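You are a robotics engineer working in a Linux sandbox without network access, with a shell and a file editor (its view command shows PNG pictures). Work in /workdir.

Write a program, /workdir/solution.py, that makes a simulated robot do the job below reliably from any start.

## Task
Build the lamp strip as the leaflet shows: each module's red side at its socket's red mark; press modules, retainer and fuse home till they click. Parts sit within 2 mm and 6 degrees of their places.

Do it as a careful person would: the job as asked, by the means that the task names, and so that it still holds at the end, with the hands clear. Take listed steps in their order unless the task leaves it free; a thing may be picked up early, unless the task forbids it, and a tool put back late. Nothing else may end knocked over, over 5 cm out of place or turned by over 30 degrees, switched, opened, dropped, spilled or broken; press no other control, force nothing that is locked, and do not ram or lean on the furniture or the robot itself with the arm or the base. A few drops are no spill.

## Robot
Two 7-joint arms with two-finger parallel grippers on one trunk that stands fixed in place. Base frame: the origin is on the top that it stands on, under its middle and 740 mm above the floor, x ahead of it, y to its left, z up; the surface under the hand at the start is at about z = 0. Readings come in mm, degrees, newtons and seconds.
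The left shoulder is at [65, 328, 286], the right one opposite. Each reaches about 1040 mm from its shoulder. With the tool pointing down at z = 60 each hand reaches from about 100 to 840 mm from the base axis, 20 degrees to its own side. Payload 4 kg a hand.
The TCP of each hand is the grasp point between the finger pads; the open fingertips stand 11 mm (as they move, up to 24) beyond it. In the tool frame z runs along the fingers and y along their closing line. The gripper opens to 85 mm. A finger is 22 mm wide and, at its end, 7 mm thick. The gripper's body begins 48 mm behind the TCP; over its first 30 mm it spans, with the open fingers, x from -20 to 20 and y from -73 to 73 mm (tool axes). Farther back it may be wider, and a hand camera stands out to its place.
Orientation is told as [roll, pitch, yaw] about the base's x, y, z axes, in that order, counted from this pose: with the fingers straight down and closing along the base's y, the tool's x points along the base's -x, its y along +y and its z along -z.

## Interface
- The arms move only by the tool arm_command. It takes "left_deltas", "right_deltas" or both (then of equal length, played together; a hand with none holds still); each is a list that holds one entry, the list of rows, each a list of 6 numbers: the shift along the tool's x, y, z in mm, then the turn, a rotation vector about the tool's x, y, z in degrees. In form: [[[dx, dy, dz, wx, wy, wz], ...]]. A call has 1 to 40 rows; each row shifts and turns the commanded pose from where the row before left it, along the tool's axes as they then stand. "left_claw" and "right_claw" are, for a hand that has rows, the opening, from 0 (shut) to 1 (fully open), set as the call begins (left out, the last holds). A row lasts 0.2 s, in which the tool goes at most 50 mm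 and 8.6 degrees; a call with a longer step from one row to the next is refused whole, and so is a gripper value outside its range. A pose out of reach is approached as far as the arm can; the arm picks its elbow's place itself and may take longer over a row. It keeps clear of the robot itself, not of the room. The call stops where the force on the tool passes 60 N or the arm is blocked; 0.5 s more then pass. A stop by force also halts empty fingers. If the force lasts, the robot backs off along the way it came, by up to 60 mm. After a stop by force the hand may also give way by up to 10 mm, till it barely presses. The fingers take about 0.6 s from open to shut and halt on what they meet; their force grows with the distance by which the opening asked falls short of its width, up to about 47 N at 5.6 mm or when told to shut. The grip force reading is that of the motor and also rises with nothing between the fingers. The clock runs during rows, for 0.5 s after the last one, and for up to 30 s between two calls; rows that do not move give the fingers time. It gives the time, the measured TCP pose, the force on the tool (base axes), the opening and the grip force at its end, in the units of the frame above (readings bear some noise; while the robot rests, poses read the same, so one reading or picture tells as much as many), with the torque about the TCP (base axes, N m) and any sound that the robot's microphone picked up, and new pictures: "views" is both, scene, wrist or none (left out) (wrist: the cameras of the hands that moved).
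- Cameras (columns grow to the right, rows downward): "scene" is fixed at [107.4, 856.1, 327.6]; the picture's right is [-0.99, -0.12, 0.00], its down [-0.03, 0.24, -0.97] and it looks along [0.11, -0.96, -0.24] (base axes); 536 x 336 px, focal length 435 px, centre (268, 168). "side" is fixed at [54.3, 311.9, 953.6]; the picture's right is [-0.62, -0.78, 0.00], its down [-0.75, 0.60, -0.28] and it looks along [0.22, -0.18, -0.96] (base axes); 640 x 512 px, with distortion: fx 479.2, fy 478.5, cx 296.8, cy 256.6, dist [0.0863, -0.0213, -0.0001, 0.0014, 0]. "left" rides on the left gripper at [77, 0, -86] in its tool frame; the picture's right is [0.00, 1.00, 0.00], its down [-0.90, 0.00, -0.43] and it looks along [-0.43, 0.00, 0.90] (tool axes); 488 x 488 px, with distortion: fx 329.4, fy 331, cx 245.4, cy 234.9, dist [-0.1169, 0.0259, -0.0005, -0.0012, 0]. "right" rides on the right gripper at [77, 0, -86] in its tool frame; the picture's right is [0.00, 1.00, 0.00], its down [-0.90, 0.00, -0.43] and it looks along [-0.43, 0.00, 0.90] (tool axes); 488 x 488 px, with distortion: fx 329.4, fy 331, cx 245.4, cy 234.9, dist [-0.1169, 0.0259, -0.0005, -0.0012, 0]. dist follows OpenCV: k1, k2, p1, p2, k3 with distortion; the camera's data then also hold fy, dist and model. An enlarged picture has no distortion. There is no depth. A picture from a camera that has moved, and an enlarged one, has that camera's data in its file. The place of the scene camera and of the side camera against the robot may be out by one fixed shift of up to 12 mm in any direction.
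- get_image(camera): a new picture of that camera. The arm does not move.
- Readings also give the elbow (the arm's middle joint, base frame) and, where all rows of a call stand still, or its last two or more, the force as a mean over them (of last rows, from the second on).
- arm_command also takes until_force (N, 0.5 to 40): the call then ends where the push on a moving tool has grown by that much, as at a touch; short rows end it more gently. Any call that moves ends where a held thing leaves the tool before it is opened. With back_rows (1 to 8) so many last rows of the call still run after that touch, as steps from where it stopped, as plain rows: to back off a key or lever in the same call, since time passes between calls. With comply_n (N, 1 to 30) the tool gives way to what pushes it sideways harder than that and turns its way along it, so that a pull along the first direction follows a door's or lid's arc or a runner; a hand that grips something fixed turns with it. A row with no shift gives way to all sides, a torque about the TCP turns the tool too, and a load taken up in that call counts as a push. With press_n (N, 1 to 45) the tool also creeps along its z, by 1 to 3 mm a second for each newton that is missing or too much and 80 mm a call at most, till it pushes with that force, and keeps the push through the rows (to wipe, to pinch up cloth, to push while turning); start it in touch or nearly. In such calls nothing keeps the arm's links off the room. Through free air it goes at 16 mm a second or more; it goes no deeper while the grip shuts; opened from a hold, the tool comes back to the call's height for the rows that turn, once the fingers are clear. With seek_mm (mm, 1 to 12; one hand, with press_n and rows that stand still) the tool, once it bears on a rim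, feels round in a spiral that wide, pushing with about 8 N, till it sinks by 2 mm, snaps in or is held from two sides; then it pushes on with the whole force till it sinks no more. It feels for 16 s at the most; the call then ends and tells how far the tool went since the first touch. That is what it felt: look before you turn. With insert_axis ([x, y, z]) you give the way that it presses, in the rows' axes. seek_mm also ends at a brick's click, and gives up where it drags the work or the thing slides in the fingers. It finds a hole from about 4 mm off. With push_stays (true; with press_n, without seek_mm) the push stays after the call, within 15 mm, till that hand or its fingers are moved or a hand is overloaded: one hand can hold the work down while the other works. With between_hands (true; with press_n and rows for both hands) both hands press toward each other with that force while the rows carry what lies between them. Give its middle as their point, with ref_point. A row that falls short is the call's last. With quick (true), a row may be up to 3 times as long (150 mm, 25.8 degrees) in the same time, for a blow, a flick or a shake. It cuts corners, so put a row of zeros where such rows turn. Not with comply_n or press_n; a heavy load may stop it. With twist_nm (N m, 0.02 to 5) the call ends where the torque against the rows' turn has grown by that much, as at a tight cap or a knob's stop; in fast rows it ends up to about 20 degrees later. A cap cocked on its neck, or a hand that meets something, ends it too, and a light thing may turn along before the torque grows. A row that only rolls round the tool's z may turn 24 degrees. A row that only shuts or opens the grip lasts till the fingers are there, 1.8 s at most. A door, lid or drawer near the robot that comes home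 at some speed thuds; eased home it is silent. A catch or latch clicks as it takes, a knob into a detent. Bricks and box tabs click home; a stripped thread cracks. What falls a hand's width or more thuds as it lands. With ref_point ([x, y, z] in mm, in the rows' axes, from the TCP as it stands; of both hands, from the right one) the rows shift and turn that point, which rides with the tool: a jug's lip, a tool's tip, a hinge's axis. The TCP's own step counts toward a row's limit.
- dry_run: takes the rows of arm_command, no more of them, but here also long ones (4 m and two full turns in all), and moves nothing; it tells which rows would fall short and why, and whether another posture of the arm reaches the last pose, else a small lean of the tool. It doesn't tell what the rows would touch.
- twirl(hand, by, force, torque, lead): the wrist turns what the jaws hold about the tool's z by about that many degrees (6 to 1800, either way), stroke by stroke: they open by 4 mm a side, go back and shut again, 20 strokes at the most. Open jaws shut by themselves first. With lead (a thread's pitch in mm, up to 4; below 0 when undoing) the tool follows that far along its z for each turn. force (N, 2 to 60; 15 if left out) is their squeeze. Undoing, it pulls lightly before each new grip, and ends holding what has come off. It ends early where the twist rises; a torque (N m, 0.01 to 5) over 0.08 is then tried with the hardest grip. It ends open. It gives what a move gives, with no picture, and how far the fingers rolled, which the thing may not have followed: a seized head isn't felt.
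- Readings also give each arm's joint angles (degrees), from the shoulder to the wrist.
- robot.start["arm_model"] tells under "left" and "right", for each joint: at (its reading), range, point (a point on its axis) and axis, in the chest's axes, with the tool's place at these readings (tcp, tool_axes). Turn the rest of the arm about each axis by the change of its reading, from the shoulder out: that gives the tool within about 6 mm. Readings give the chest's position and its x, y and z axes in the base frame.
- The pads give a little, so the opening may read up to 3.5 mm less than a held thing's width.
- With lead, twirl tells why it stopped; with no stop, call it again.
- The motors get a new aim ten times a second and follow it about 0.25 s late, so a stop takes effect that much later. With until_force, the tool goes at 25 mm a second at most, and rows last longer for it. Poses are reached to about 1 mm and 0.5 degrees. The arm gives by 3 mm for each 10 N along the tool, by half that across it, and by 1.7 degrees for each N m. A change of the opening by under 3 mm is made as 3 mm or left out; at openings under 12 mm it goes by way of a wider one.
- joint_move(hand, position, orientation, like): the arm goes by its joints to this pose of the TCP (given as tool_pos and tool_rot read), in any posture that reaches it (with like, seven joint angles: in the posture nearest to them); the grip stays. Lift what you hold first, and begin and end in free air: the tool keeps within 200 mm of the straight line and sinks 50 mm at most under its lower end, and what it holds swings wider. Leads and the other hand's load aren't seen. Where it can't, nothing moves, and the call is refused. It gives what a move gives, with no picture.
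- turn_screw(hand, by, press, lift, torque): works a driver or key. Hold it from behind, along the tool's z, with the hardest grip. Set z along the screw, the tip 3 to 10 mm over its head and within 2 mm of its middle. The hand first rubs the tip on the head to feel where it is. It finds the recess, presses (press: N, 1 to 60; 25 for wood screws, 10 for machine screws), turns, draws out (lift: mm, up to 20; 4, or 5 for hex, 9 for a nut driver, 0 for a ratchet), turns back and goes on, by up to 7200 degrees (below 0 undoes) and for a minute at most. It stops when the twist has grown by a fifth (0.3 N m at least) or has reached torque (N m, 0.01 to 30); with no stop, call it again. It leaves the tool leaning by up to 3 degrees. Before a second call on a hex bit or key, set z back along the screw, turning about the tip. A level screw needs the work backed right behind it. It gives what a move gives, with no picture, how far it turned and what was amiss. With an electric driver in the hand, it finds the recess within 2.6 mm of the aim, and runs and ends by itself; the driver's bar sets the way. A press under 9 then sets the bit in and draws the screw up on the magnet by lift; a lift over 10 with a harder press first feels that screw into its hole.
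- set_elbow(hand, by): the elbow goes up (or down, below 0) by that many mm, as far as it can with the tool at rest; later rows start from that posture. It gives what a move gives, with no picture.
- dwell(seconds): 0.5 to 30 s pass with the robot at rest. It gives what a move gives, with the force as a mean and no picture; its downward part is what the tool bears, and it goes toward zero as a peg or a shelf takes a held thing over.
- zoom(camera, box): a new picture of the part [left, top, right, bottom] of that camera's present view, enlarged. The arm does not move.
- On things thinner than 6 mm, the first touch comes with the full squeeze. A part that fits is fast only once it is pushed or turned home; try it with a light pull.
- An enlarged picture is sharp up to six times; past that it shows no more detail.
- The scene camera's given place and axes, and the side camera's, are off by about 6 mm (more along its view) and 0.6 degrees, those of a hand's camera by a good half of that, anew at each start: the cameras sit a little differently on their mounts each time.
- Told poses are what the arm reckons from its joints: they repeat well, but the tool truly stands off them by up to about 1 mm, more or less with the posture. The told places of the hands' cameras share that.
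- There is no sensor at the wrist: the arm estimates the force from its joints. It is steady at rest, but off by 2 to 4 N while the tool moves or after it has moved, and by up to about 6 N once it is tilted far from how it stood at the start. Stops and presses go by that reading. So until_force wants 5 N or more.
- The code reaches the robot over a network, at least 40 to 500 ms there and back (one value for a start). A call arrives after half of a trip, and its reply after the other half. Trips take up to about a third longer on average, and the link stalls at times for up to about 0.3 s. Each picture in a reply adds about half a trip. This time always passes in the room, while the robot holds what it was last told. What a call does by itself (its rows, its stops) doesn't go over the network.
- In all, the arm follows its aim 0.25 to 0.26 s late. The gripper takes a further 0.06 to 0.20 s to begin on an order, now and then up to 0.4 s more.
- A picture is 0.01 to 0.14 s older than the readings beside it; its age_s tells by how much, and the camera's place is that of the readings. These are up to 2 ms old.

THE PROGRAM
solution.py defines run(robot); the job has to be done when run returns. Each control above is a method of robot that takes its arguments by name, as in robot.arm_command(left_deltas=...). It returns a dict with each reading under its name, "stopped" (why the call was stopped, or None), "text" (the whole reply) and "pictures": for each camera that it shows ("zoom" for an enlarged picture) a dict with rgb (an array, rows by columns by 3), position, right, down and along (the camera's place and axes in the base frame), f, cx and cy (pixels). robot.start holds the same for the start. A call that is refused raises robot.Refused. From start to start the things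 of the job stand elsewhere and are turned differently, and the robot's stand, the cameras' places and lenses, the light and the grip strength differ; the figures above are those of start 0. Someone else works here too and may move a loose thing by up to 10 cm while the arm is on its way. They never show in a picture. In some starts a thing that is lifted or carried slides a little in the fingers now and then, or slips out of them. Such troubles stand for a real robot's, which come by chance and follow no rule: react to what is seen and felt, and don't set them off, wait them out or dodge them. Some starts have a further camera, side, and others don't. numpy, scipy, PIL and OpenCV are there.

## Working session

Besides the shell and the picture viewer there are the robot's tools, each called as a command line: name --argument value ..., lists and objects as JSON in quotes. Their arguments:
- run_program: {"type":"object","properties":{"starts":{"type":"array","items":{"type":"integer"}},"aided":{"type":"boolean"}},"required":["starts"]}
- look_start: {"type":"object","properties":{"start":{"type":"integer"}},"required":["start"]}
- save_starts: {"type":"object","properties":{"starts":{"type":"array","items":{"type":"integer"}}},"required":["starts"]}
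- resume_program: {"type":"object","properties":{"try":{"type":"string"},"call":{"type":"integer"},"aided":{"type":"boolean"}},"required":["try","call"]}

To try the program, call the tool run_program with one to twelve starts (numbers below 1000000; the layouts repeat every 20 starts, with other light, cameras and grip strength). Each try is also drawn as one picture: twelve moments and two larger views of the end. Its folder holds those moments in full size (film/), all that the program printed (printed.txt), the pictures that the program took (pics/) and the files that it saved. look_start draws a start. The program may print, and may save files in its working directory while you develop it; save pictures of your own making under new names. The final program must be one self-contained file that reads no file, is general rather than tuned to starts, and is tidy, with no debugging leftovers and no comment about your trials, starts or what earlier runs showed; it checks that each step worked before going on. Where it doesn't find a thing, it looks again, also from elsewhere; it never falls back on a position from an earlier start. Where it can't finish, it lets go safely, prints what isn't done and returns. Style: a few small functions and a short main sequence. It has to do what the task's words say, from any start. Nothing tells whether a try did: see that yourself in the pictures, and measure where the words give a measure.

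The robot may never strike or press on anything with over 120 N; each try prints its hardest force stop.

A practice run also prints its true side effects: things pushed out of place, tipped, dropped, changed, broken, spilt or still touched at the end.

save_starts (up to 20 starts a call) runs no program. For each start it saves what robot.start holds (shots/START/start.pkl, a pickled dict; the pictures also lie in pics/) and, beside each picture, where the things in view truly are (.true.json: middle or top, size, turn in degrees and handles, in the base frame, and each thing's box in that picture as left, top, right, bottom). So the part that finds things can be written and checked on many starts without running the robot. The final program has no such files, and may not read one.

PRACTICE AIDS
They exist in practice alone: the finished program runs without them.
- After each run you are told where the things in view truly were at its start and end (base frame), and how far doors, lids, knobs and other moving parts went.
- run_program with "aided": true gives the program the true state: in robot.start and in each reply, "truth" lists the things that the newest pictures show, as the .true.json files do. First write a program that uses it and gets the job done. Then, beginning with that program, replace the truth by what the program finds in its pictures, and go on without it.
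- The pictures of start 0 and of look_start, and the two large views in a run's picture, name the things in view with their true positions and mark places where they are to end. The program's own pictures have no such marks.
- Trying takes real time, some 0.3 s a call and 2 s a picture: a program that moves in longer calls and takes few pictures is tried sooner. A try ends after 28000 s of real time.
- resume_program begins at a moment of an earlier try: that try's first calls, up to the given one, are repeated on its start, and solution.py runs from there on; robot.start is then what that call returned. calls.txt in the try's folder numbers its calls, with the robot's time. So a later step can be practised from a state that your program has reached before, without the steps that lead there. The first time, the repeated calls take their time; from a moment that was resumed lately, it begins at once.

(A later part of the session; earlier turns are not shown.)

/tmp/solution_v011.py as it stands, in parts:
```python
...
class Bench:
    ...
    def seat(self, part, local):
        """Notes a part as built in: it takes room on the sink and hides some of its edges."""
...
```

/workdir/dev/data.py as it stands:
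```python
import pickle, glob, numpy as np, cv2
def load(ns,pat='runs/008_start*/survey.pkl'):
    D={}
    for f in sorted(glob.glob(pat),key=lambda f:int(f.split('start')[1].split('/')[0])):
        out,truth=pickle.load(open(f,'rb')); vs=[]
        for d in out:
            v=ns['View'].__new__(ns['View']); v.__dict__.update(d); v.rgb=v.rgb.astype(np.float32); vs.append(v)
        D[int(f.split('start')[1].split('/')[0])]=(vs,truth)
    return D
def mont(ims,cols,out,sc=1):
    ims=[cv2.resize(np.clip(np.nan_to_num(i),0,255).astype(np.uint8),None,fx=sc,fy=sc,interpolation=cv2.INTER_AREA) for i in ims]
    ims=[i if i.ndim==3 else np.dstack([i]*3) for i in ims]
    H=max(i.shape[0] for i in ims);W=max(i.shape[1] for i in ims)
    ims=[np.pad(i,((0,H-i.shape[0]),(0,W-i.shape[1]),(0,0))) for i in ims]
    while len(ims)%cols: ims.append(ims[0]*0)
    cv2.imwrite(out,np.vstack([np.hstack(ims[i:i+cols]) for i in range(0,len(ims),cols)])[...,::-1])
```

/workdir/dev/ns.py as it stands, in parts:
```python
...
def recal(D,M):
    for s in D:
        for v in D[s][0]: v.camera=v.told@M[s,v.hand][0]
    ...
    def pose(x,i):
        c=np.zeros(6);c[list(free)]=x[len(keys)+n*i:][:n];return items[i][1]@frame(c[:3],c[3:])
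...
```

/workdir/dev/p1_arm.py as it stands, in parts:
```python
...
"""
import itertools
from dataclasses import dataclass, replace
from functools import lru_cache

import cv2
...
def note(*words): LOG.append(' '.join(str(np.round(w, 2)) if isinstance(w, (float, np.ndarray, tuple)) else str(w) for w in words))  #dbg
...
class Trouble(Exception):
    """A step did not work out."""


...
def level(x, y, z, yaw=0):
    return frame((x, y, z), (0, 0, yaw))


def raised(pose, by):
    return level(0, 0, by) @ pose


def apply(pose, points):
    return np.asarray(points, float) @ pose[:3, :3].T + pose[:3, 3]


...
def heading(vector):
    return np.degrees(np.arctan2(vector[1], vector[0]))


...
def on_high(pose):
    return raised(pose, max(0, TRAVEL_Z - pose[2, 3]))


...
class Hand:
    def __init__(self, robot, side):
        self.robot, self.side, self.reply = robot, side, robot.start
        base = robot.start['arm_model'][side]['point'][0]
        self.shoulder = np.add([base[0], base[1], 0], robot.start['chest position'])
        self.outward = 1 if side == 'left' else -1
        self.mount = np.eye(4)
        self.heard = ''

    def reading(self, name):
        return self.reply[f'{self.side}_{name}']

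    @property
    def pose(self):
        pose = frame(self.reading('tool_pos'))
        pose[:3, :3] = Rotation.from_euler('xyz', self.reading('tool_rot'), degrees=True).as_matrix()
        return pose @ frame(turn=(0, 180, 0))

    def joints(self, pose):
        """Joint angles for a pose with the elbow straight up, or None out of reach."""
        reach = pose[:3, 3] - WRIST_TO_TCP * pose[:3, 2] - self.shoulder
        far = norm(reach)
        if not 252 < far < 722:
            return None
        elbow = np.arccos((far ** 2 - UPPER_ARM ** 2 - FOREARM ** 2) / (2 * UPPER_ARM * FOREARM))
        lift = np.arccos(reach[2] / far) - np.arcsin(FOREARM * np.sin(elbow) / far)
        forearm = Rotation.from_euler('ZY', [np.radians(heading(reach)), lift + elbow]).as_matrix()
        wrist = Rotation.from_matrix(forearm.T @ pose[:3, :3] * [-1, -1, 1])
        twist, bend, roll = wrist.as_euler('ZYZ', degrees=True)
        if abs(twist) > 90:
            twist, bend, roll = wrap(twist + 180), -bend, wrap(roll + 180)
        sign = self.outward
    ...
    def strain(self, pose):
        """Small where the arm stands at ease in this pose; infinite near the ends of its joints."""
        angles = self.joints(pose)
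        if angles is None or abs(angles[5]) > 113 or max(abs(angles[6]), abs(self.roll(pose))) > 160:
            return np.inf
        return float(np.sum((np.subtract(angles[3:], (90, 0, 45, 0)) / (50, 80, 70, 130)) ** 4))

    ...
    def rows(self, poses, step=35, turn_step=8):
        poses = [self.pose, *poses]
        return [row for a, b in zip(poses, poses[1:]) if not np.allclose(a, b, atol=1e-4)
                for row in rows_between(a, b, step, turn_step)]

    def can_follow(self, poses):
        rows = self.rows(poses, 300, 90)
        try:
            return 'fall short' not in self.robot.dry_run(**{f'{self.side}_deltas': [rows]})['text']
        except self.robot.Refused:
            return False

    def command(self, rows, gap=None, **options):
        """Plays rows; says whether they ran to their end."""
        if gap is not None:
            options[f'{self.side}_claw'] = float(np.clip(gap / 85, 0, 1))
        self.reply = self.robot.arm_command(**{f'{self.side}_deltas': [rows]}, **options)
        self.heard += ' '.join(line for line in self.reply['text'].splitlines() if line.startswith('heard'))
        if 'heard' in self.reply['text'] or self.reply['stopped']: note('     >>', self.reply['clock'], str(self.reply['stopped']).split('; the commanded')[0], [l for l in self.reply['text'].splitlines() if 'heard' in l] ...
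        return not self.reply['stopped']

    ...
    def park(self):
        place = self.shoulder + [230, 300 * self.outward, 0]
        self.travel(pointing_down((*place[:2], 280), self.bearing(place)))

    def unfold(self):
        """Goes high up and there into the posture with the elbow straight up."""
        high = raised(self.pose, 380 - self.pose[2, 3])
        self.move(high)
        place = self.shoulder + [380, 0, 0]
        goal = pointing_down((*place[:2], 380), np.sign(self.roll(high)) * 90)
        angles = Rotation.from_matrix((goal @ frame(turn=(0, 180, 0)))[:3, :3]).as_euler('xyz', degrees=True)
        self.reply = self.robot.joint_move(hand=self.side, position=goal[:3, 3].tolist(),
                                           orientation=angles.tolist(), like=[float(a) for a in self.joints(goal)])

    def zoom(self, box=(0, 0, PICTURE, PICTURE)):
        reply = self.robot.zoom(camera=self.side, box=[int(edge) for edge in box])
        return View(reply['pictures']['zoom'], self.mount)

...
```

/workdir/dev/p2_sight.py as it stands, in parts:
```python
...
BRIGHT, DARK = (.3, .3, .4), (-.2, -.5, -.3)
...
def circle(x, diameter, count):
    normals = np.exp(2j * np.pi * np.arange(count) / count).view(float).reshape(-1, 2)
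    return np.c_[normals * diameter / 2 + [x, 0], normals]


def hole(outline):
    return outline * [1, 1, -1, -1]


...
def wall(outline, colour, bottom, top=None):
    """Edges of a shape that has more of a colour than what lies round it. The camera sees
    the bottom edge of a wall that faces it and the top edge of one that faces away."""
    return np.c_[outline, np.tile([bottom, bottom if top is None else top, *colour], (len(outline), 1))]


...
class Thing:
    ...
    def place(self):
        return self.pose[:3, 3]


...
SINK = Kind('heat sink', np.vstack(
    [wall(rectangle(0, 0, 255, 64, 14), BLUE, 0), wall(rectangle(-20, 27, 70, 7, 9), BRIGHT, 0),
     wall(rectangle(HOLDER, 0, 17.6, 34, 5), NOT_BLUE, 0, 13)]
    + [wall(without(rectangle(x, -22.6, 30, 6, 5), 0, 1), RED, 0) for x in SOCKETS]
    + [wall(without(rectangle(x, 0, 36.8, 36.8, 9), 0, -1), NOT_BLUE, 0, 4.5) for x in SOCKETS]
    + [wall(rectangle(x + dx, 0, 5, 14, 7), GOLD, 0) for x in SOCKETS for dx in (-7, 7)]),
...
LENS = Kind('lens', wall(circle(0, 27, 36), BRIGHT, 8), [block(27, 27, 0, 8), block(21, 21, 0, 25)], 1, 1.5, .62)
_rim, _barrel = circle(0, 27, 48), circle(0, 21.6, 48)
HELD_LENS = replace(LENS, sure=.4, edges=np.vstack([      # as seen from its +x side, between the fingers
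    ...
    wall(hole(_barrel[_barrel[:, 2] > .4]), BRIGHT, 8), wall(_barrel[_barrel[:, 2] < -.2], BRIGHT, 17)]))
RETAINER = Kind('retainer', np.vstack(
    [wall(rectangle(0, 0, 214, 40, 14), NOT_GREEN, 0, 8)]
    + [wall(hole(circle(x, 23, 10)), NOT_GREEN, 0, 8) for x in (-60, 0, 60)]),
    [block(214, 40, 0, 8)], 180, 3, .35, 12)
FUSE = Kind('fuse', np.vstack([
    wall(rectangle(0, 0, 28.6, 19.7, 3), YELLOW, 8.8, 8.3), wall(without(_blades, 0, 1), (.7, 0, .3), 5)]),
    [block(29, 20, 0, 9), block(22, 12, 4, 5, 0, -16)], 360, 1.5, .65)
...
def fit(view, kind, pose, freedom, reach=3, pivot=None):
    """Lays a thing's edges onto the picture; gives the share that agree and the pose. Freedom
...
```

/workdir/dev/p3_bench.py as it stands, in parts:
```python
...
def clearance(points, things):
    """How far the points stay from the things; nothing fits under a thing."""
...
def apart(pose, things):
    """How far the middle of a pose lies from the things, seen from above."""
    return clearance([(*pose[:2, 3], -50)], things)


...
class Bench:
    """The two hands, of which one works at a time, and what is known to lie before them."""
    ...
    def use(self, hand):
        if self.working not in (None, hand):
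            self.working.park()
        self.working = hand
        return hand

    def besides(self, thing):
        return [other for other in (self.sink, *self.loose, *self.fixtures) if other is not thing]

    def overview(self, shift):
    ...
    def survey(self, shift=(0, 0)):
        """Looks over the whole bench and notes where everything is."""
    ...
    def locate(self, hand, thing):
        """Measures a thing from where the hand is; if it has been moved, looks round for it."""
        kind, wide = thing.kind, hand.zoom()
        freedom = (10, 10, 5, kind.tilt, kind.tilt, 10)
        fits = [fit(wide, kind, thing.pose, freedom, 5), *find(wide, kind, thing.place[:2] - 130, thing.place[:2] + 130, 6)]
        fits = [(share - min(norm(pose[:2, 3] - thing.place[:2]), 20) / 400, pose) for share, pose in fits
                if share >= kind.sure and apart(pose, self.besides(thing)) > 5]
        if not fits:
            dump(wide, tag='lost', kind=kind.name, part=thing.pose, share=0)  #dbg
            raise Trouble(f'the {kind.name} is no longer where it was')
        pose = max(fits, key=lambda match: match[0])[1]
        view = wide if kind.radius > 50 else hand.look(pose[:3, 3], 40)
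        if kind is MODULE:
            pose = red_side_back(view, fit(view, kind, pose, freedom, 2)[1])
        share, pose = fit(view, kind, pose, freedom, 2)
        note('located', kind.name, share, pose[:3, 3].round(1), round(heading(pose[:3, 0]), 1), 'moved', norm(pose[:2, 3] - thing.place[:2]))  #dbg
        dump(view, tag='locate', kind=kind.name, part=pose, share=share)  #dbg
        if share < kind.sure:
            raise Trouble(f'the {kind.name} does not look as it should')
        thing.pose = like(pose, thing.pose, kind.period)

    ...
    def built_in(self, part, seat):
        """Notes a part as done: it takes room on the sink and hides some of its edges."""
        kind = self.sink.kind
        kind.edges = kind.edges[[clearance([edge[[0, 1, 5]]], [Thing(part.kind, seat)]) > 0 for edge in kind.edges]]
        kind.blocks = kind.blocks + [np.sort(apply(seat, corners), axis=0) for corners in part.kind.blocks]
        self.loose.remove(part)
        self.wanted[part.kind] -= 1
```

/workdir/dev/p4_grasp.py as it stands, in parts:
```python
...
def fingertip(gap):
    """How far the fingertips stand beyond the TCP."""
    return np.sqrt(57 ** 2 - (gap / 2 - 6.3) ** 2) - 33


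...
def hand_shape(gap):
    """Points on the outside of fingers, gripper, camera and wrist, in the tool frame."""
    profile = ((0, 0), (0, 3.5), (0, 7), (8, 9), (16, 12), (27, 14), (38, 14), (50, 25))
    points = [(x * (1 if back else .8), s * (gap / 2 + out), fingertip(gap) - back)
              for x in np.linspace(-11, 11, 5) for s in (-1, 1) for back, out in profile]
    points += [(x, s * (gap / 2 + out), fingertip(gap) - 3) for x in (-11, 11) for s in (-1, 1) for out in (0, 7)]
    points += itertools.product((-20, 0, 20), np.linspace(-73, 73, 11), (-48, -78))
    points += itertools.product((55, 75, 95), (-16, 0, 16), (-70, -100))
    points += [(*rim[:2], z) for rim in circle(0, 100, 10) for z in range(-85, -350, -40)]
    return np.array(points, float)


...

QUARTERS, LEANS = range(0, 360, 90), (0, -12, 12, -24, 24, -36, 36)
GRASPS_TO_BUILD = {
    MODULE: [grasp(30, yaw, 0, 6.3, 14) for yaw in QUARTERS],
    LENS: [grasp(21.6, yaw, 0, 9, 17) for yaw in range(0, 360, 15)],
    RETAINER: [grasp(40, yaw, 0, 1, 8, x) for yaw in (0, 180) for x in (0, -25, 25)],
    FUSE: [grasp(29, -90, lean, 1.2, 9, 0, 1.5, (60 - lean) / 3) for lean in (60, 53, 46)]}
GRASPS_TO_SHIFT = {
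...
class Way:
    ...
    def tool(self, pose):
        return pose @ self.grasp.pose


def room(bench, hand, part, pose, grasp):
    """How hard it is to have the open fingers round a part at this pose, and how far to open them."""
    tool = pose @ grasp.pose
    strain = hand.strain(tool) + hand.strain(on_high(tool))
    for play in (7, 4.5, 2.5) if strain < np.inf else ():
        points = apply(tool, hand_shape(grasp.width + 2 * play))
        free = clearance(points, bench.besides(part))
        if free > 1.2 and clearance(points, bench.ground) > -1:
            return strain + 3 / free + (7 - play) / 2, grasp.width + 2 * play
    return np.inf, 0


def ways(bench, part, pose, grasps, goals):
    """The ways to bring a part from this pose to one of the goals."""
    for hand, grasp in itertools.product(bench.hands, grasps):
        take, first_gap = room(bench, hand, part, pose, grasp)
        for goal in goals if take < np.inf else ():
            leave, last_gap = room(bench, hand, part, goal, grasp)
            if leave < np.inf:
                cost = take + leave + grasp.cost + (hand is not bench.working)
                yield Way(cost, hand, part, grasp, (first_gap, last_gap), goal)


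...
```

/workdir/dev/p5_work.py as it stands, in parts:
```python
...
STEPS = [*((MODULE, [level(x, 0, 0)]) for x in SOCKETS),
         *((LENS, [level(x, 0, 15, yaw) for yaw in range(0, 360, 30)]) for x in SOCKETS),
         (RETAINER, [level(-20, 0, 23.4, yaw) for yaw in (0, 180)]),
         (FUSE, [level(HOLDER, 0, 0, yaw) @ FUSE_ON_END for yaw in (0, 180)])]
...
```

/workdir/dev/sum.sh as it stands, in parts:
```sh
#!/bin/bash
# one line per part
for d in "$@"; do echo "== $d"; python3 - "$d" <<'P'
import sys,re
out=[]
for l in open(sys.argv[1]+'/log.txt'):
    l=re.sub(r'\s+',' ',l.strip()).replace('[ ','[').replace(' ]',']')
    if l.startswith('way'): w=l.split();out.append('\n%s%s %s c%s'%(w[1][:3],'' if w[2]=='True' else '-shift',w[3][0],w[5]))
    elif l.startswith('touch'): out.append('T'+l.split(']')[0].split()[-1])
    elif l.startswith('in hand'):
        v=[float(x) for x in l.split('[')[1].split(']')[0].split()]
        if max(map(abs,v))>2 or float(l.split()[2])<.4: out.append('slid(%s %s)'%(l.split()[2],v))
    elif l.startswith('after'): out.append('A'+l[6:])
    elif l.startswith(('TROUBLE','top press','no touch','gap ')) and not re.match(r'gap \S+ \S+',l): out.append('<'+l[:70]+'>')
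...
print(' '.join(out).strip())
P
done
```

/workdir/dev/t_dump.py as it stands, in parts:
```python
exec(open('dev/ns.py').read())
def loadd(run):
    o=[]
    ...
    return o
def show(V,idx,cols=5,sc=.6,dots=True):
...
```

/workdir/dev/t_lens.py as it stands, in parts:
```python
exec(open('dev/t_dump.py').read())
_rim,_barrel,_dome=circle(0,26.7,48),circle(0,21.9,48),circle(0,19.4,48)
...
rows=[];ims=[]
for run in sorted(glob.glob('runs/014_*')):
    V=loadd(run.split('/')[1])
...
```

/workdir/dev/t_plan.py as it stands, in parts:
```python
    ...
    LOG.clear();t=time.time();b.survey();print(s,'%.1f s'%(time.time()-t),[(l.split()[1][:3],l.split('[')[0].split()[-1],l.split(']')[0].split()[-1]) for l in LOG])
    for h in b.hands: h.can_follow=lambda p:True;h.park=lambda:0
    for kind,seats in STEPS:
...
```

View /tmp/a.png

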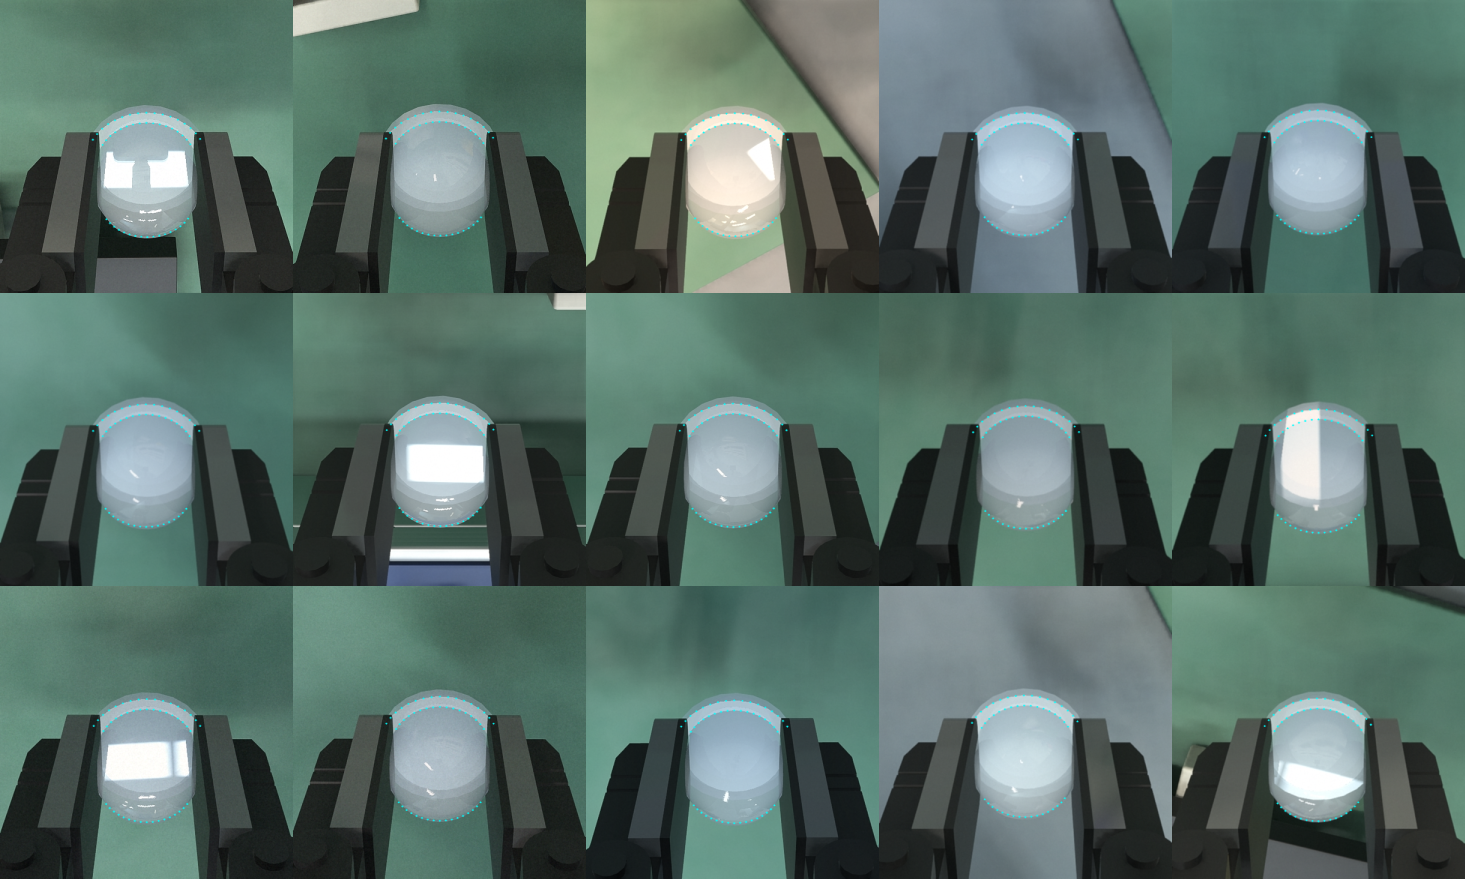

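```bash
cd /workdir; cat > dev/t_lens2.py <<'E'
exec(open('dev/t_dump.py').read())
G=GRASPS_TO_BUILD[LENS][0]
import glob
items=[]
for run in sorted(glob.glob('runs/014_*')):
    V=loadd(run.split('/')[1])
    for i,v in enumerate(V):
        if v.tag=='after' and v.kind=='lens': items.append((run[-2:],V[i-1],v))
for sc in (1,1.007):
  _rim,_barrel,_dome=circle(0,26.7*sc,48),circle(0,21.9*sc,48),circle(0,19.4*sc,48)
  A=replace(LENS,sure=.4,edges=np.vstack([wall(_rim[_rim[:,2]>.45],BRIGHT,8),wall(hole(_barrel[_barrel[:,2]>.45]),BRIGHT,8.2),wall(_dome[_dome[:,2]<-.45],BRIGHT,19.9)]))
  O=[];S=[]
  for r,w,a in items:
    former=w.tool@inv(G.pose);pads=w.tool@level(0,0,fingertip(21.6)-4)
    sh,P=fit(w,A,former,(.5,.7,3,.3,.3,.3),1.5,pads)
    R=former[:3,:3].T
    s2,P2=fit(a,LENS,a.seat,(3,3,.1,.1,.1,.1),2)
    O.append(np.r_[(inv(former)@P)[:3,3],R@(P[:3,3]-a.seat[:3,3]),R@(P2[:3,3]-a.seat[:3,3]),s2])
  O=np.array(O);print(sc,len(O),'\n med',np.median(O,0),'\n sd',O.std(0),'\n min',O.min(0),'\n max',O.max(0))
E
python3 dev/t_lens2.py
```

```text
1 32 
 med [ 0.53 -0.01  0.55 -0.33 -0.02  0.98 -0.76  0.07 -0.01  0.85] 
 sd [0.26 0.11 0.39 0.44 0.2  0.35 0.35 0.21 0.01 0.07] 
 min [-0.04 -0.23 -0.8  -1.78 -0.35  0.39 -1.89 -0.28 -0.06  0.61] 
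 max [ 0.92  0.18  1.05  0.22  0.35  1.69 -0.27  0.49  0.01  0.97]
1.007 32 
 med [ 0.27 -0.01  0.25 -0.58 -0.02  0.7  -0.76  0.07 -0.01  0.85] 
 sd [0.27 0.11 0.39 0.43 0.2  0.34 0.35 0.21 0.01 0.07] 
 min [-0.32 -0.24 -1.12 -2.   -0.35  0.07 -1.89 -0.28 -0.06  0.61] 
 max [ 0.7   0.18  0.72 -0.01  0.35  1.39 -0.27  0.49  0.01  0.97]
```

```bash
cd /workdir; cat runs/01*/log.txt | grep -o "heard: [^']*" | sort | uniq -c; for s in 20 21 22 23 25 27 29 31; do dev/sum.sh runs/014_start$s | grep -E '^fus ' | cut -c1-420; done; grep -h "^way fuse True" runs/014*/log.txt | cut -c1-170
```

```text
      1 heard: pop
     54 heard: snap
fus r c9.86 slid(0.25 [0.24, 0.16, 0.0]) <TROUBLE the fuse has shifted in the fingers at 535.3> 
fus r c10.95 slid(0.34 [0.53, -1.53, -0.4]) T9.52 <top press [-1.3, -3.0, 16.1] [0.78 1.16 4.73]> <top press [-3.7, -3.8, 34.2] [-0.12 1.76 4.33]> <TROUBLE the fuse has not clicked at 643.4> <TROUBLE no fuse is to be seen at 663.0> <TROUBLE no fuse is to be seen at 695.5> <TROUBLE no fuse is to be seen at 727.5> <TROUBLE no fuse is to be seen at 760.9>
fus r c9.57 slid(0.43 [-0.63, -7.64, -2.23]) T5.76 snap <top press [1.0, -4.3, 16.1] [1.84 0.97 0.45]> A0.52 [0.75 -1.9 0.67] [8.5 -0.3 -0.5]
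fus l c8.95 T3.27 snap A0.38 [1.66 1.8 0.66] [-3.1 -0.9 0.6]
fus r c9.61 slid(0.3 [0.04, 0.03, 0.03]) <TROUBLE the fuse has shifted in the fingers at 536.8> 
fus r c9.63 slid(0.45 [0.88, -2.65, -0.77]) T7.97 <top press [3.7, 0.3, 13.1] [3.62 0.78 4.17]> snap <top press [-2.4, -3.4, 26.0] [1.02 1.08 1.17]> A0.62 [0.5 1.68 0.83] [1.5 -0.4 0.8]
fus l c10.29 slid(0.43 [0.95, 5.09, -1.68]) T6.25 <top press [-5.4, 1.8, 22.5] [0.17 -1.17 1.77]> snap A0.53 [0.47 -1.07 0.7] [6. -0.3 -0.4]
fus r c9.15 T9.2 <top press [1.8, -2.3, 13.1] [1.81 0.68 2.58]> snap <top press [-4.4, -4.6, 31.2] [0.71 0.58 0.18]> A0.53 [0.39 0.95 0.75] [-2.8 -0.3 -0.2]
fus r c9.99 slid(1.0 [0.13, -3.51, -2.61]) slid(0.68 [-0.06, -0.46, -4.32]) T10.36 <top press [-6.1, -0.5, 28.8] [0.5 2.06 5.55]> snap <top press [-4.0, -3.9, 26.7] [0.9 0.86 1.35]> A0.53 [0.21 0.8 0.87] [-3.6 -0.3 0.5]
fus r c9.72 slid(0.41 [-1.21, -2.93, -0.81]) T8.08 <top press [3.7, -2.8, 21.9] [3.78 2.35 5.4]> snap <top press [-2.7, -6.4, 28.6] [1.78 1.25 1.]> A0.5 [0.46 -1.91 0.88] [8.2 -0.6 1.2]
way fuse True right cost 9.86 [43 43] [334. 271.   6.] [244. -28.  61.] lean 60 [ 41.  67.   0.  83. -83.  59. 145.] [69. 46.  0. 93. 11. 70. 15.]
way fuse True right cost 10.95 [43 43] [334. 267.   6.] [259.  10.  60.] lean 60 [ 41.  66.   0.  83. -83.  59. 145.] [70. 49.  0. 84. 12. 74. 18.]
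way fuse True right cost 9.57 [43 43] [425. 319.   6.] [294.  27.  61.] lean 60 [ 39.  76.   0.  54. -71.  65. 124.] [66. 53.  0. 76. 12. 79. 19.]
way fuse True left cost 8.95 [43 43] [ 237. -178.    6.] [244. -17.  60.] lean 60 [ 41.  68.   0.  80. -58.  74. 148.] [71. 50.  0. 82. 10. 76. 14.]
way fuse True right cost 9.61 [43 43] [423. 233.   6.] [297. -67.  60.] lean 60 [ 32.  71.   0.  69. -71.  67. 135.] [62. 45.  0. 96. 15. 67. 19.]
way fuse True right cost 9.63 [43 43] [419. 235.   5.] [322. -16.  59.] lean 60 [ 33.  71.   0.  70. -72.  66. 136.] [64. 50.  0. 85. 17. 72. 24.]
way fuse True left cost 10.29 [43 43] [ 375. -231.    6.] [334. 152.  61.] lean 60 [ 35.  67.   0.  80. -77.  63. 143.] [ 55.  39.   0. 110.  25.  56.  26.]
way fuse True right cost 9.15 [43 43] [378. 271.   6.] [243. -26.  61.] lean 60 [ 38.  69.   0.  74. -77.  62. 138.] [69. 46.  0. 92. 11. 70. 15.]
way fuse True right cost 9.99 [43 43] [426. 170.   6.] [ 295. -127.   61.] lean 60 [ 27.  68.   0.  78. -70.  67. 143.] [ 59.  41.   0. 107.  18.  60.  19.]
way fuse True right cost 9.72 [43 43] [427. 223.   6.] [292. -71.  60.] lean 60 [ 31.  70.   0.  71. -72.  66. 137.] [62. 44.  0. 97. 15. 66. 18.]
```

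```bash
cd /workdir/dev; cp -r ../dev /tmp/dev_backup_014; python3 - <<'E'
import re
def sub(f,a,b,n=1):
    s=open(f).read();assert s.count(a)>=1,(f,a);assert n==0 or s.count(a)==n,(f,a,s.count(a));open(f,'w').write(s.replace(a,b))
f='p1_arm.py'
sub(f,'''import itertools
from dataclasses''','''import itertools
import re
from contextlib import suppress
from dataclasses''')
sub(f,'''    """A step did not work out."""
''','''    """A step did not work out, and may be tried anew."""


class Stuck(Exception):
    """A part is in the strip but not rightly so."""
''')
sub(f,'''        self.heard = ''

    def reading''','''        self.heard = ''

    def call(self, control, **arguments):
        """Runs a control of the robot, and notes what was heard meanwhile."""
        try:
            reply = getattr(self.robot, control)(**arguments)
        except self.robot.Refused as refusal:
            raise Trouble(f'{control} was refused: {refusal}') from refusal
        self.heard += ''.join(re.findall('heard: .*', reply['text']))
        if 'heard' in reply['text'] or reply.get('stopped'): note('     >>', reply.get('clock'), str(reply.get('stopped')).split('; the commanded')[0], [l for l in reply['text'].splitlines() if 'heard' in l])  #dbg
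        return reply

    @property
    def clicked(self):
        """Whether a catch has snapped shut and not popped open again."""
        return self.heard.rfind('snap') > self.heard.rfind('pop')

    @property
    def twisted(self):
        """Whether the arm has left the posture with the elbow up."""
        _, lift, twist, *_ = self.reading('joint angles')
        return lift < 0 or abs(twist) > 75

    def reading''')
sub(f,'''        rows = self.rows(poses, 300, 90)
        try:
            return 'fall short' not in self.robot.dry_run(**{f'{self.side}_deltas': [rows]})['text']
        except self.robot.Refused:
            return False
''','''        with suppress(Trouble):
            reply = self.call('dry_run', **{f'{self.side}_deltas': [self.rows(poses, 300, 90)]})
            return 'fall short' not in reply['text']
        return False
''')
s=open(f).read()
a=s.index("        self.reply = self.robot.arm_command(");b=s.index("        return not self.reply['stopped']")
s=s[:a]+"        self.reply = self.call('arm_command', **{f'{self.side}_deltas': [rows]}, **options)\n"+s[b:]
open(f,'w').write(s)
sub(f,"place = self.shoulder + [230, 300 * self.outward, 0]","place = self.shoulder + [300, 300 * self.outward, 0]")
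sub(f,'''        self.reply = self.robot.joint_move(hand=self.side, position=goal[:3, 3].tolist(),
                                           orientation=angles.tolist(), like=[float(a) for a in self.joints(goal)])
''','''        self.reply = self.call('joint_move', hand=self.side, position=goal[:3, 3].tolist(),
                               orientation=angles.tolist(), like=[float(a) for a in self.joints(goal)])
''')
sub(f,"reply = self.robot.zoom(camera=self.side, box=[int(edge) for edge in box])","reply = self.call('zoom', camera=self.side, box=[int(edge) for edge in box])")
f='p2_sight.py'
s=open(f).read()
a=s.index("_rim, _barrel =");b=s.index("RETAINER = Kind")
s=s[:a]+'''HELD_LENS = replace(LENS, sure=.6, edges=np.vstack([      # as seen from its +x side, between the fingers
    wall(circle(0, 27, 48)[-8:], BRIGHT, 8)]))
'''.replace('wall(circle(0, 27, 48)[-8:], BRIGHT, 8)]))','wall(arc(26.9, 1), BRIGHT, 8), wall(hole(arc(22.05, 1)), BRIGHT, 8.2), wall(arc(19.55, -1), BRIGHT, 19.9)]))')+s[b:]
open(f,'w').write(s)
sub(f,'''def hole(outline):''','''def arc(diameter, side):
    """The third of a circle that lies toward +x or -x."""
    outline = circle(0, diameter, 48)
    return outline[outline[:, 2] * side > .45]


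def hole(outline):''')
f='p3_bench.py'
sub(f,'''        self.working = hand
        return hand
''','''        self.working = hand
        if hand.twisted:
            note('UNFOLD', hand.side, hand.reading('joint angles'))  #dbg
            hand.unfold()
        return hand
''')
sub(f,"if share >= kind.sure and apart(pose, self.besides(thing)) > 5]","if share >= kind.sure and (thing is self.sink or apart(pose, self.besides(thing)) > 5)]")
f='p4_grasp.py'
sub(f,'''        points = apply(tool, hand_shape(grasp.width + 2 * play))
''','''        points = apply(tool, np.vstack([hand_shape(grasp.width + 2 * play), hand_shape(grasp.width)]))
''')
sub(f,'''def ways(bench, part, pose, grasps, goals):
    """The ways to bring a part from this pose to one of the goals."""
    for hand, grasp in itertools.product(bench.hands, grasps):
        take, first_gap = room(bench, hand, part, pose, grasp)
        for goal in goals if take < np.inf else ():
            leave, last_gap = room(bench, hand, part, goal, grasp)
            if leave < np.inf:
''','''def ways(bench, part, pose, grasps, goals):
    """For each hand and grasp, the two best ways to bring a part from this pose to one of the goals."""
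    for hand, grasp in itertools.product(bench.hands, grasps):
        take, first_gap = room(bench, hand, part, pose, grasp)
        ends = [(*room(bench, hand, part, goal, grasp), goal) for goal in goals if take < np.inf]
        for leave, last_gap, goal in sorted(ends, key=lambda end: end[0])[:2]:
            if leave < np.inf:
''')
sub(f,"(0, -12, 12, -24, 24, -36, 36)","(0, -12, 12, -24, 24, -36, 36, -48, 48)")
E
cd ..; python3 dev/t_plan.py 1 2 5 6 8 10 12 14 15 17 18 19 2>&1 | grep -v '^[0-9]' | cut -c1-230
```

```text
    way module True left cost 4.16 [44 44] [443. 344.   8.] [295. 161.  38.]  0  0.0 s
    no hand can take the fuse 2.6 s
Traceback (most recent call last):
  File "/workdir/dev/p1_arm.py", line 134, in call
    reply = getattr(self.robot, control)(**arguments)
            ~~~~~~~^^^^^^^^^^^^^^^^^^^^^
AttributeError: 'R' object has no attribute 'arm_command'

During handling of the above exception, another exception occurred:

Traceback (most recent call last):
  File "/workdir/dev/t_plan.py", line 13, in <module>
    w=choose(b,kind,[b.sink.pose@x for x in seats]);o=LOG[-1].split('lean')[0]+LOG[-1].split('lean')[1][:3]
  File "/workdir/dev/p4_grasp.py", line 118, in choose
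    hand, take, leave = bench.use(way.hand), way.tool(way.part.pose), way.tool(way.goal)
                        ~~~~~~~~~^^^^^^^^^^
  File "/workdir/dev/p3_bench.py", line 72, in use
    hand.unfold()
    ~~~~~~~~~~~^^
  File "/workdir/dev/p1_arm.py", line 242, in unfold
    self.move(high)
    ~~~~~~~~~^^^^^^
  File "/workdir/dev/p1_arm.py", line 226, in move
    if not all(self.command(rows[first:first + 40], **options) for first in range(0, len(rows), 40)):
           ~~~^^^^^^^^^^^^^^^^^^^^^^^^^^^^^^^^^^^^^^^^^^^^^^^^^^^^^^^^^^^^^^^^^^^^^^^^^^^^^^^^^^^^^^
  File "/workdir/dev/p1_arm.py", line 226, in <genexpr>
    if not all(self.command(rows[first:first + 40], **options) for first in range(0, len(rows), 40)):
               ~~~~~~~~~~~~^^^^^^^^^^^^^^^^^^^^^^^^^^^^^^^^^^^
  File "/workdir/dev/p1_arm.py", line 220, in command
    self.reply = self.call('arm_command', **{f'{self.side}_deltas': [rows]}, **options)
                 ~~~~~~~~~^^^^^^^^^^^^^^^^^^^^^^^^^^^^^^^^^^^^^^^^^^^^^^^^^^^^^^^^^^^^^
  File "/workdir/dev/p1_arm.py", line 135, in call
    except self.robot.Refused as refusal:
           ^^^^^^^^^^^^^^^^^^
AttributeError: 'R' object has no attribute 'Refused'
```

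```bash
cd /workdir; sed -i 's/h.park=lambda:0/h.park=h.unfold=lambda:0/' dev/t_plan.py; cat > dev/t_fuse.py <<'E'
exec(open('dev/ns.py').read())
D=data.load(globals());M=pickle.load(open('/tmp/M.pkl','rb'));recal(D,M)
class R: pass
for s in map(int,sys.argv[1:]):
    r=R();r.start=pickle.load(open(f'shots/{s}/start.pkl','rb'))
    b=Bench(r);b.overview=lambda *a:[v for v in D[s][0] if v.tag=='wide'];b.survey()
    for kind,seats in STEPS[:-1]: b.built_in(next(t for t in b.loose if t.kind is kind),seats[0])
    part=next(t for t in b.loose if t.kind is FUSE);g=GRASPS_TO_BUILD[FUSE][0]
    print(s,'sink',b.sink.place.round(),round(heading(b.sink.pose[:3,0])),'mat',b.mat[:2,3].round(),np.round(b.mat_size),[ (t.kind.name,t.place[:2].round().tolist()) for t in b.loose+b.rests])
    for seat in STEPS[-1][1]:
        P=b.sink.pose@seat;tool=P@g.pose
        print('  wrist toward',(inv(b.sink.pose)@tool)[:3,2]*-1,'closed',[round(clearance(apply(raised(tool,h),hand_shape(29)),b.besides(part)),1) for h in (0,2,4,6,8)],'open',round(clearance(apply(tool,hand_shape(43)),b.besides(part)),1),[(h.side,round(h.strain(tool)+h.strain(on_high(tool)),1),np.round(h.joints(tool) or 0)) for h in b.hands])
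E
python3 dev/t_fuse.py 1 2 5
```

```text
1 sink [295. 141.  38.] -90 mat [355. 139.] [302. 698.] [('fuse', [479.0, -86.0]), ('stand', [413.0, -61.0]), ('retainer', [414.0, 141.0])]
  wrist toward [ 0.5  -0.    0.87] closed [np.float64(0.1), np.float64(2.1), np.float64(3.5), np.float64(3.9), np.float64(5.9)] open 4.5 [('right', 5.3, array([ 39.,  32.,   0., 133.,  79., -24., 149.])), ('left', 0.1, array([63., 48.,  0., 89., 14., 71., 19.]))]
  wrist toward [-0.5   0.    0.87] closed [np.float64(0.1), np.float64(2.1), np.float64(3.5), np.float64(3.9), np.float64(4.6)] open 4.5 [('right', 0.2, array([66., 53.,  0., 76., 12., 79., 19.])), ('left', 6.5, array([ 29.,  30.,   0., 139.,  80., -26., 158.]))]
2 sink [245.  91.  39.] -90 mat [307.  90.] [302. 696.] [('fuse', [398.0, -93.0]), ('stand', [365.0, -109.0]), ('retainer', [365.0, 91.0])]
  wrist toward [ 0.5  -0.    0.87] closed [np.float64(0.1), np.float64(2.1), np.float64(3.5), np.float64(3.9), np.float64(5.9)] open 4.5 [('right', inf, np.int64(0)), ('left', 0.1, array([70., 50.,  0., 83., 10., 76., 15.]))]
  wrist toward [-0.5   0.    0.87] closed [np.float64(0.1), np.float64(2.1), np.float64(3.5), np.float64(3.9), np.float64(4.6)] open 4.5 [('right', 0.1, array([69., 47.,  0., 91., 11., 71., 15.])), ('left', inf, array([ 44.,  29.,   0., 142.,  60., -25., 165.]))]
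5 sink [313.  41.  38.] 81 mat [355.  39.] [302. 698.] [('fuse', [482.0, -129.0]), ('stand', [415.0, -160.0]), ('retainer', [414.0, 40.0])]
  wrist toward [ 0.5  -0.    0.87] closed [np.float64(0.1), np.float64(2.1), np.float64(3.5), np.float64(3.9), np.float64(5.9)] open 4.5 [('right', inf, array([ 65.,  74.,   0.,  27.,   8., 108.,  16.])), ('left', 1.5, array([  2.,  31.,   0., 134., -61.,  35., -26.]))]
  wrist toward [-0.5   0.    0.87] closed [np.float64(0.1), np.float64(2.1), np.float64(3.5), np.float64(3.9), np.float64(4.6)] open 4.5 [('right', 3.4, array([ 52.,  37.,   0., 116.,  89., -14., 117.])), ('left', 0.1, array([ 55.,  39.,   0., 110.,  25.,  56.,  25.]))]
```

```bash
cd /workdir; cat > /tmp/t.py <<'E'
exec(open('dev/ns.py').read())
sink=Thing(replace(SINK),np.eye(4));ret=Thing(RETAINER,level(-20,0,23.4))
pts=np.array([(a,s*(14.5+o),fingertip(29)-b) for a in np.linspace(-11,11,23) for b in np.arange(0,60,.5) for s in(-1,1) for o in (0,3,6) if norm([max(abs(a)-8,0),max(3-b,0)])<=3])
for lean in (60,53,46):
  for y in (1.5,3,4.5,6):
    g=grasp(29,-90,lean,1.2,9,0,y)
    pad=apply(g.pose,pts[pts[:,1]==14.5]);t=pad[(pad[:,2]<9)&(abs(pad[:,1])<10)]
    print(lean,y,'area',len(t)*.5,'centroid',t.mean(0)[1:],[[round(float(clearance(apply(seat@g.pose,P),[o])),1) for o in(sink,ret) for P in (pts,hand_shape(29))] for seat in STEPS[-1][1]])
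E
python3 /tmp/t.py
```

```text
60 1.5 area 98.5 centroid [1.05 5.85] [[0.2, 0.1, 19.7, 19.8], [0.2, 0.1, -2.4, 4.6]]
60 3 area 93.5 centroid [2.12 5.77] [[1.1, 1.6, 19.7, 19.8], [1.1, 1.6, -1.9, 4.6]]
60 4.5 area 87.5 centroid [3.13 5.67] [[1.9, 3.1, 19.7, 19.8], [1.9, 3.1, -1.3, 4.6]]
60 6 area 81.0 centroid [4.14 5.61] [[2.8, 3.5, 19.7, 19.8], [2.8, 3.5, -0.7, 4.6]]
53 1.5 area 91.5 centroid [1.4  5.92] [[-0.1, 0.4, 19.7, 20.1], [-0.1, 0.4, -3.6, 2.1]]
53 3 area 88.0 centroid [2.59 5.85] [[0.7, 1.9, 19.7, 20.1], [0.7, 1.9, -2.9, 3.6]]
53 4.5 area 82.0 centroid [3.6  5.76] [[1.5, 2.1, 19.7, 20.1], [1.5, 2.1, -2.2, 5.1]]
53 6 area 75.0 centroid [4.58 5.68] [[2.6, 2.3, 19.7, 20.1], [2.6, 2.3, -1.6, 5.3]]
46 1.5 area 89.5 centroid [1.39 5.97] [[-0.8, 0.3, 19.7, 19.9], [-0.8, 0.3, -5.0, -13.8]]
46 3 area 86.5 centroid [2.63 5.91] [[-0.0, 0.5, 19.7, 19.9], [-0.0, 0.5, -4.2, -12.3]]
46 4.5 area 81.5 centroid [3.73 5.82] [[0.8, 0.5, 19.7, 19.9], [0.8, 0.5, -3.5, -10.8]]
46 6 area 74.5 centroid [4.71 5.75] [[2.0, 1.8, 19.7, 19.9], [2.0, 1.8, -2.7, -9.3]]
```

```bash
cd /workdir/dev; cat > /tmp/sub.py <<'E'
def sub(f,a,b,n=1):
    s=open(f).read();assert s.count(a)>=1,(f,a);assert n==0 or s.count(a)==n,(f,a,s.count(a));open(f,'w').write(s.replace(a,b))
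def between(f,a,b,new):
    s=open(f).read();i=s.index(a);j=s.index(b,i) if b else len(s);open(f,'w').write(s[:i]+new+s[j:])
E
python3 - <<'E'
exec(open('/tmp/sub.py').read())
f='p4_grasp.py'
sub(f,"(8, 9), (16, 12), (27, 14), (38, 14), (50, 25))","(8, 9), (16, 12), (27, 14), (38, 14), (50, 25), (18, 0), (24, 0))")
sub(f,"grasp(29, -90, lean, 1.2, 9, 0, 1.5, (60 - lean) / 3)","grasp(29, -90, lean, 1.2, 9, 0, 4.5, (60 - lean) / 3)")
between(f,"def room(","def ways(",'''def room(bench, hand, part, pose, grasp):
    """How hard it is to have the fingers round a part at this pose, and how far to open them."""
    tool, others = pose @ grasp.pose, bench.besides(part)
    strain = hand.strain(tool) + hand.strain(on_high(tool))
    for play in (7, 4.5, 2.5) if strain < np.inf else ():
        points = apply(tool, hand_shape(grasp.width + 2 * play))
        free = clearance(points, others)
        if free > 1.2 and clearance(points, bench.ground) > -1:
            cramped = clearance(apply(tool, hand_shape(grasp.width)), others) < 0
            return strain + 3 / free + (7 - play) / 2 + 8 * cramped, grasp.width + 2 * play
    return np.inf, 0


''')
E
cd ..; python3 /tmp/t.py | sed -n 3p; python3 dev/t_plan.py 1 2 5 6 8 10 12 14 15 17 18 19 2>&1 | grep -v '^[0-9]' | cut -c1-230
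```

```text
60 4.5 area 87.5 centroid [3.13 5.67] [[1.9, 3.1, 19.7, 19.8], [1.9, 3.1, -1.3, -0.4]]
    way fuse False right cost 13.28 [43 43] [479. -86.  13.] [ 425. -130.    6.]  0  => way fuse True left cost 9.89 [43 43] [ 425. -130.    6.] [295.  35.  60.]  60 8.8 s
    way lens False left cost 6.12 [35.6 35.6] [ 56. -92.   6.] [ 191. -134.    6.]  12 => way lens True left cost 0.99 [35.6 35.6] [ 191. -134.    6.] [245.  51.  54.]  0  3.5 s
    way fuse False right cost 18.17 [46 46] [398. -93.   6.] [ 377. -178.    6.]  0  => way fuse True left cost 11.85 [43 43] [ 377. -178.    6.] [245. -14.  62.]  60 6.8 s
    way module True right cost 4.57 [44 44] [289. 327.   3.] [320.  80.  38.]  0  0.0 s
    way fuse False right cost 15.32 [43 43] [ 482. -129.    7.] [ 378. -230.    6.]  0  => way fuse True left cost 12.3 [43 43] [ 378. -230.    6.] [330. 145.  61.]  60 8.1 s
    way module True right cost 4.12 [44 44] [209. 233.   9.] [299. 175.  36.]  0  0.1 s
    way module True right cost 6.59 [44 44] [264. 349.   8.] [299.  55.  37.]  0  4.9 s
    way fuse False left cost 14.39 [43 43] [359.  62.   4.] [ 338. -177.    6.]  0  => way fuse True left cost 11.17 [43 43] [ 338. -177.    6.] [299. -11.  60.]  60 8.7 s
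    way module True left cost 4.17 [44 44] [411. 297.   4.] [295. 221.  36.]  0  0.1 s
    way module False left cost 9.85 [44 44] [200. 340.   3.] [ 379. -131.    6.]  36 => way module True left cost 1.57 [44 44] [ 379. -131.    6.] [295. 101.  36.]  0  3.6 s
    no lens is to be seen 0.0 s
    way fuse False right cost 17.6 [34. 43.] [459. -74.  15.] [ 426. -131.    6.]  12 => way fuse True left cost 9.87 [43 43] [ 426. -131.    6.] [295.  36.  59.]  60 8.6 s
    no fuse is to be seen 0.0 s
    way fuse False left cost 14.91 [43 43] [ 437. -221.    7.] [ 234. -235.    6.]  0  => way fuse True left cost 11.12 [43 43] [ 234. -235.    6.] [ 245. -115.   61.]  60 5.0 s
    way module True left cost 4.45 [44 44] [389. 360.   6.] [245. 159.  38.]  0  0.0 s
    way fuse False right cost 14.34 [43 43] [308.  57.   6.] [ 376. -133.    6.]  0  => way fuse True left cost 12.0 [43 43] [ 376. -133.    6.] [244.  34.  60.]  53 7.6 s
    way module False right cost 7.32 [44 44] [143. 302.   2.] [ 377. -175.    6.]  24 => way module True right cost 1.38 [44 44] [ 377. -175.    6.] [245. 159.  37.]  0  7.5 s
    way module False left cost 7.3 [44 44] [248. 438.   5.] [190. -41.   6.]  24 => way module True left cost 2.32 [44 44] [190. -41.   6.] [245.  99.  38.]  0  4.1 s
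    way fuse False right cost 14.05 [43 43] [298. -13.   4.] [ 377. -130.    6.]  0  => way fuse True left cost 11.82 [43 43] [ 377. -130.    6.] [244.  34.  61.]  53 8.9 s
    way module True right cost 5.71 [35. 44.] [175.  47.   6.] [ 246. -107.   37.]  0  0.0 s
    way fuse False left cost 17.98 [43 43] [ 443. -159.    7.] [435. 112.   6.]  0  => way fuse True left cost 15.13 [43 43] [435. 112.   6.] [ 245. -173.   60.]  60 6.9 s
    way fuse False left cost 13.75 [43 43] [ 251. -197.    5.] [ 236. -280.    6.]  0  => way fuse True left cost 9.81 [43 43] [ 236. -280.    6.] [ 247. -116.   60.]  60 4.8 s
    way module True right cost 4.01 [44 44] [213. 329.   7.] [244. 220.  37.]  0  0.0 s
    way module True left cost 4.39 [44 44] [437. 286.   5.] [244. 160.  37.]  0  0.0 s
    way module False left cost 7.72 [44 44] [262. 378.   3.] [ 238. -133.    6.]  24 => way module True left cost 1.87 [44 44] [ 238. -133.    6.] [244. 100.  37.]  0  5.4 s
    way fuse False right cost 14.79 [43 43] [302. 197.   6.] [ 379. -133.    6.]  0  => way fuse True left cost 11.73 [43 43] [ 379. -133.    6.] [244.  34.  60.]  53 7.5 s
```

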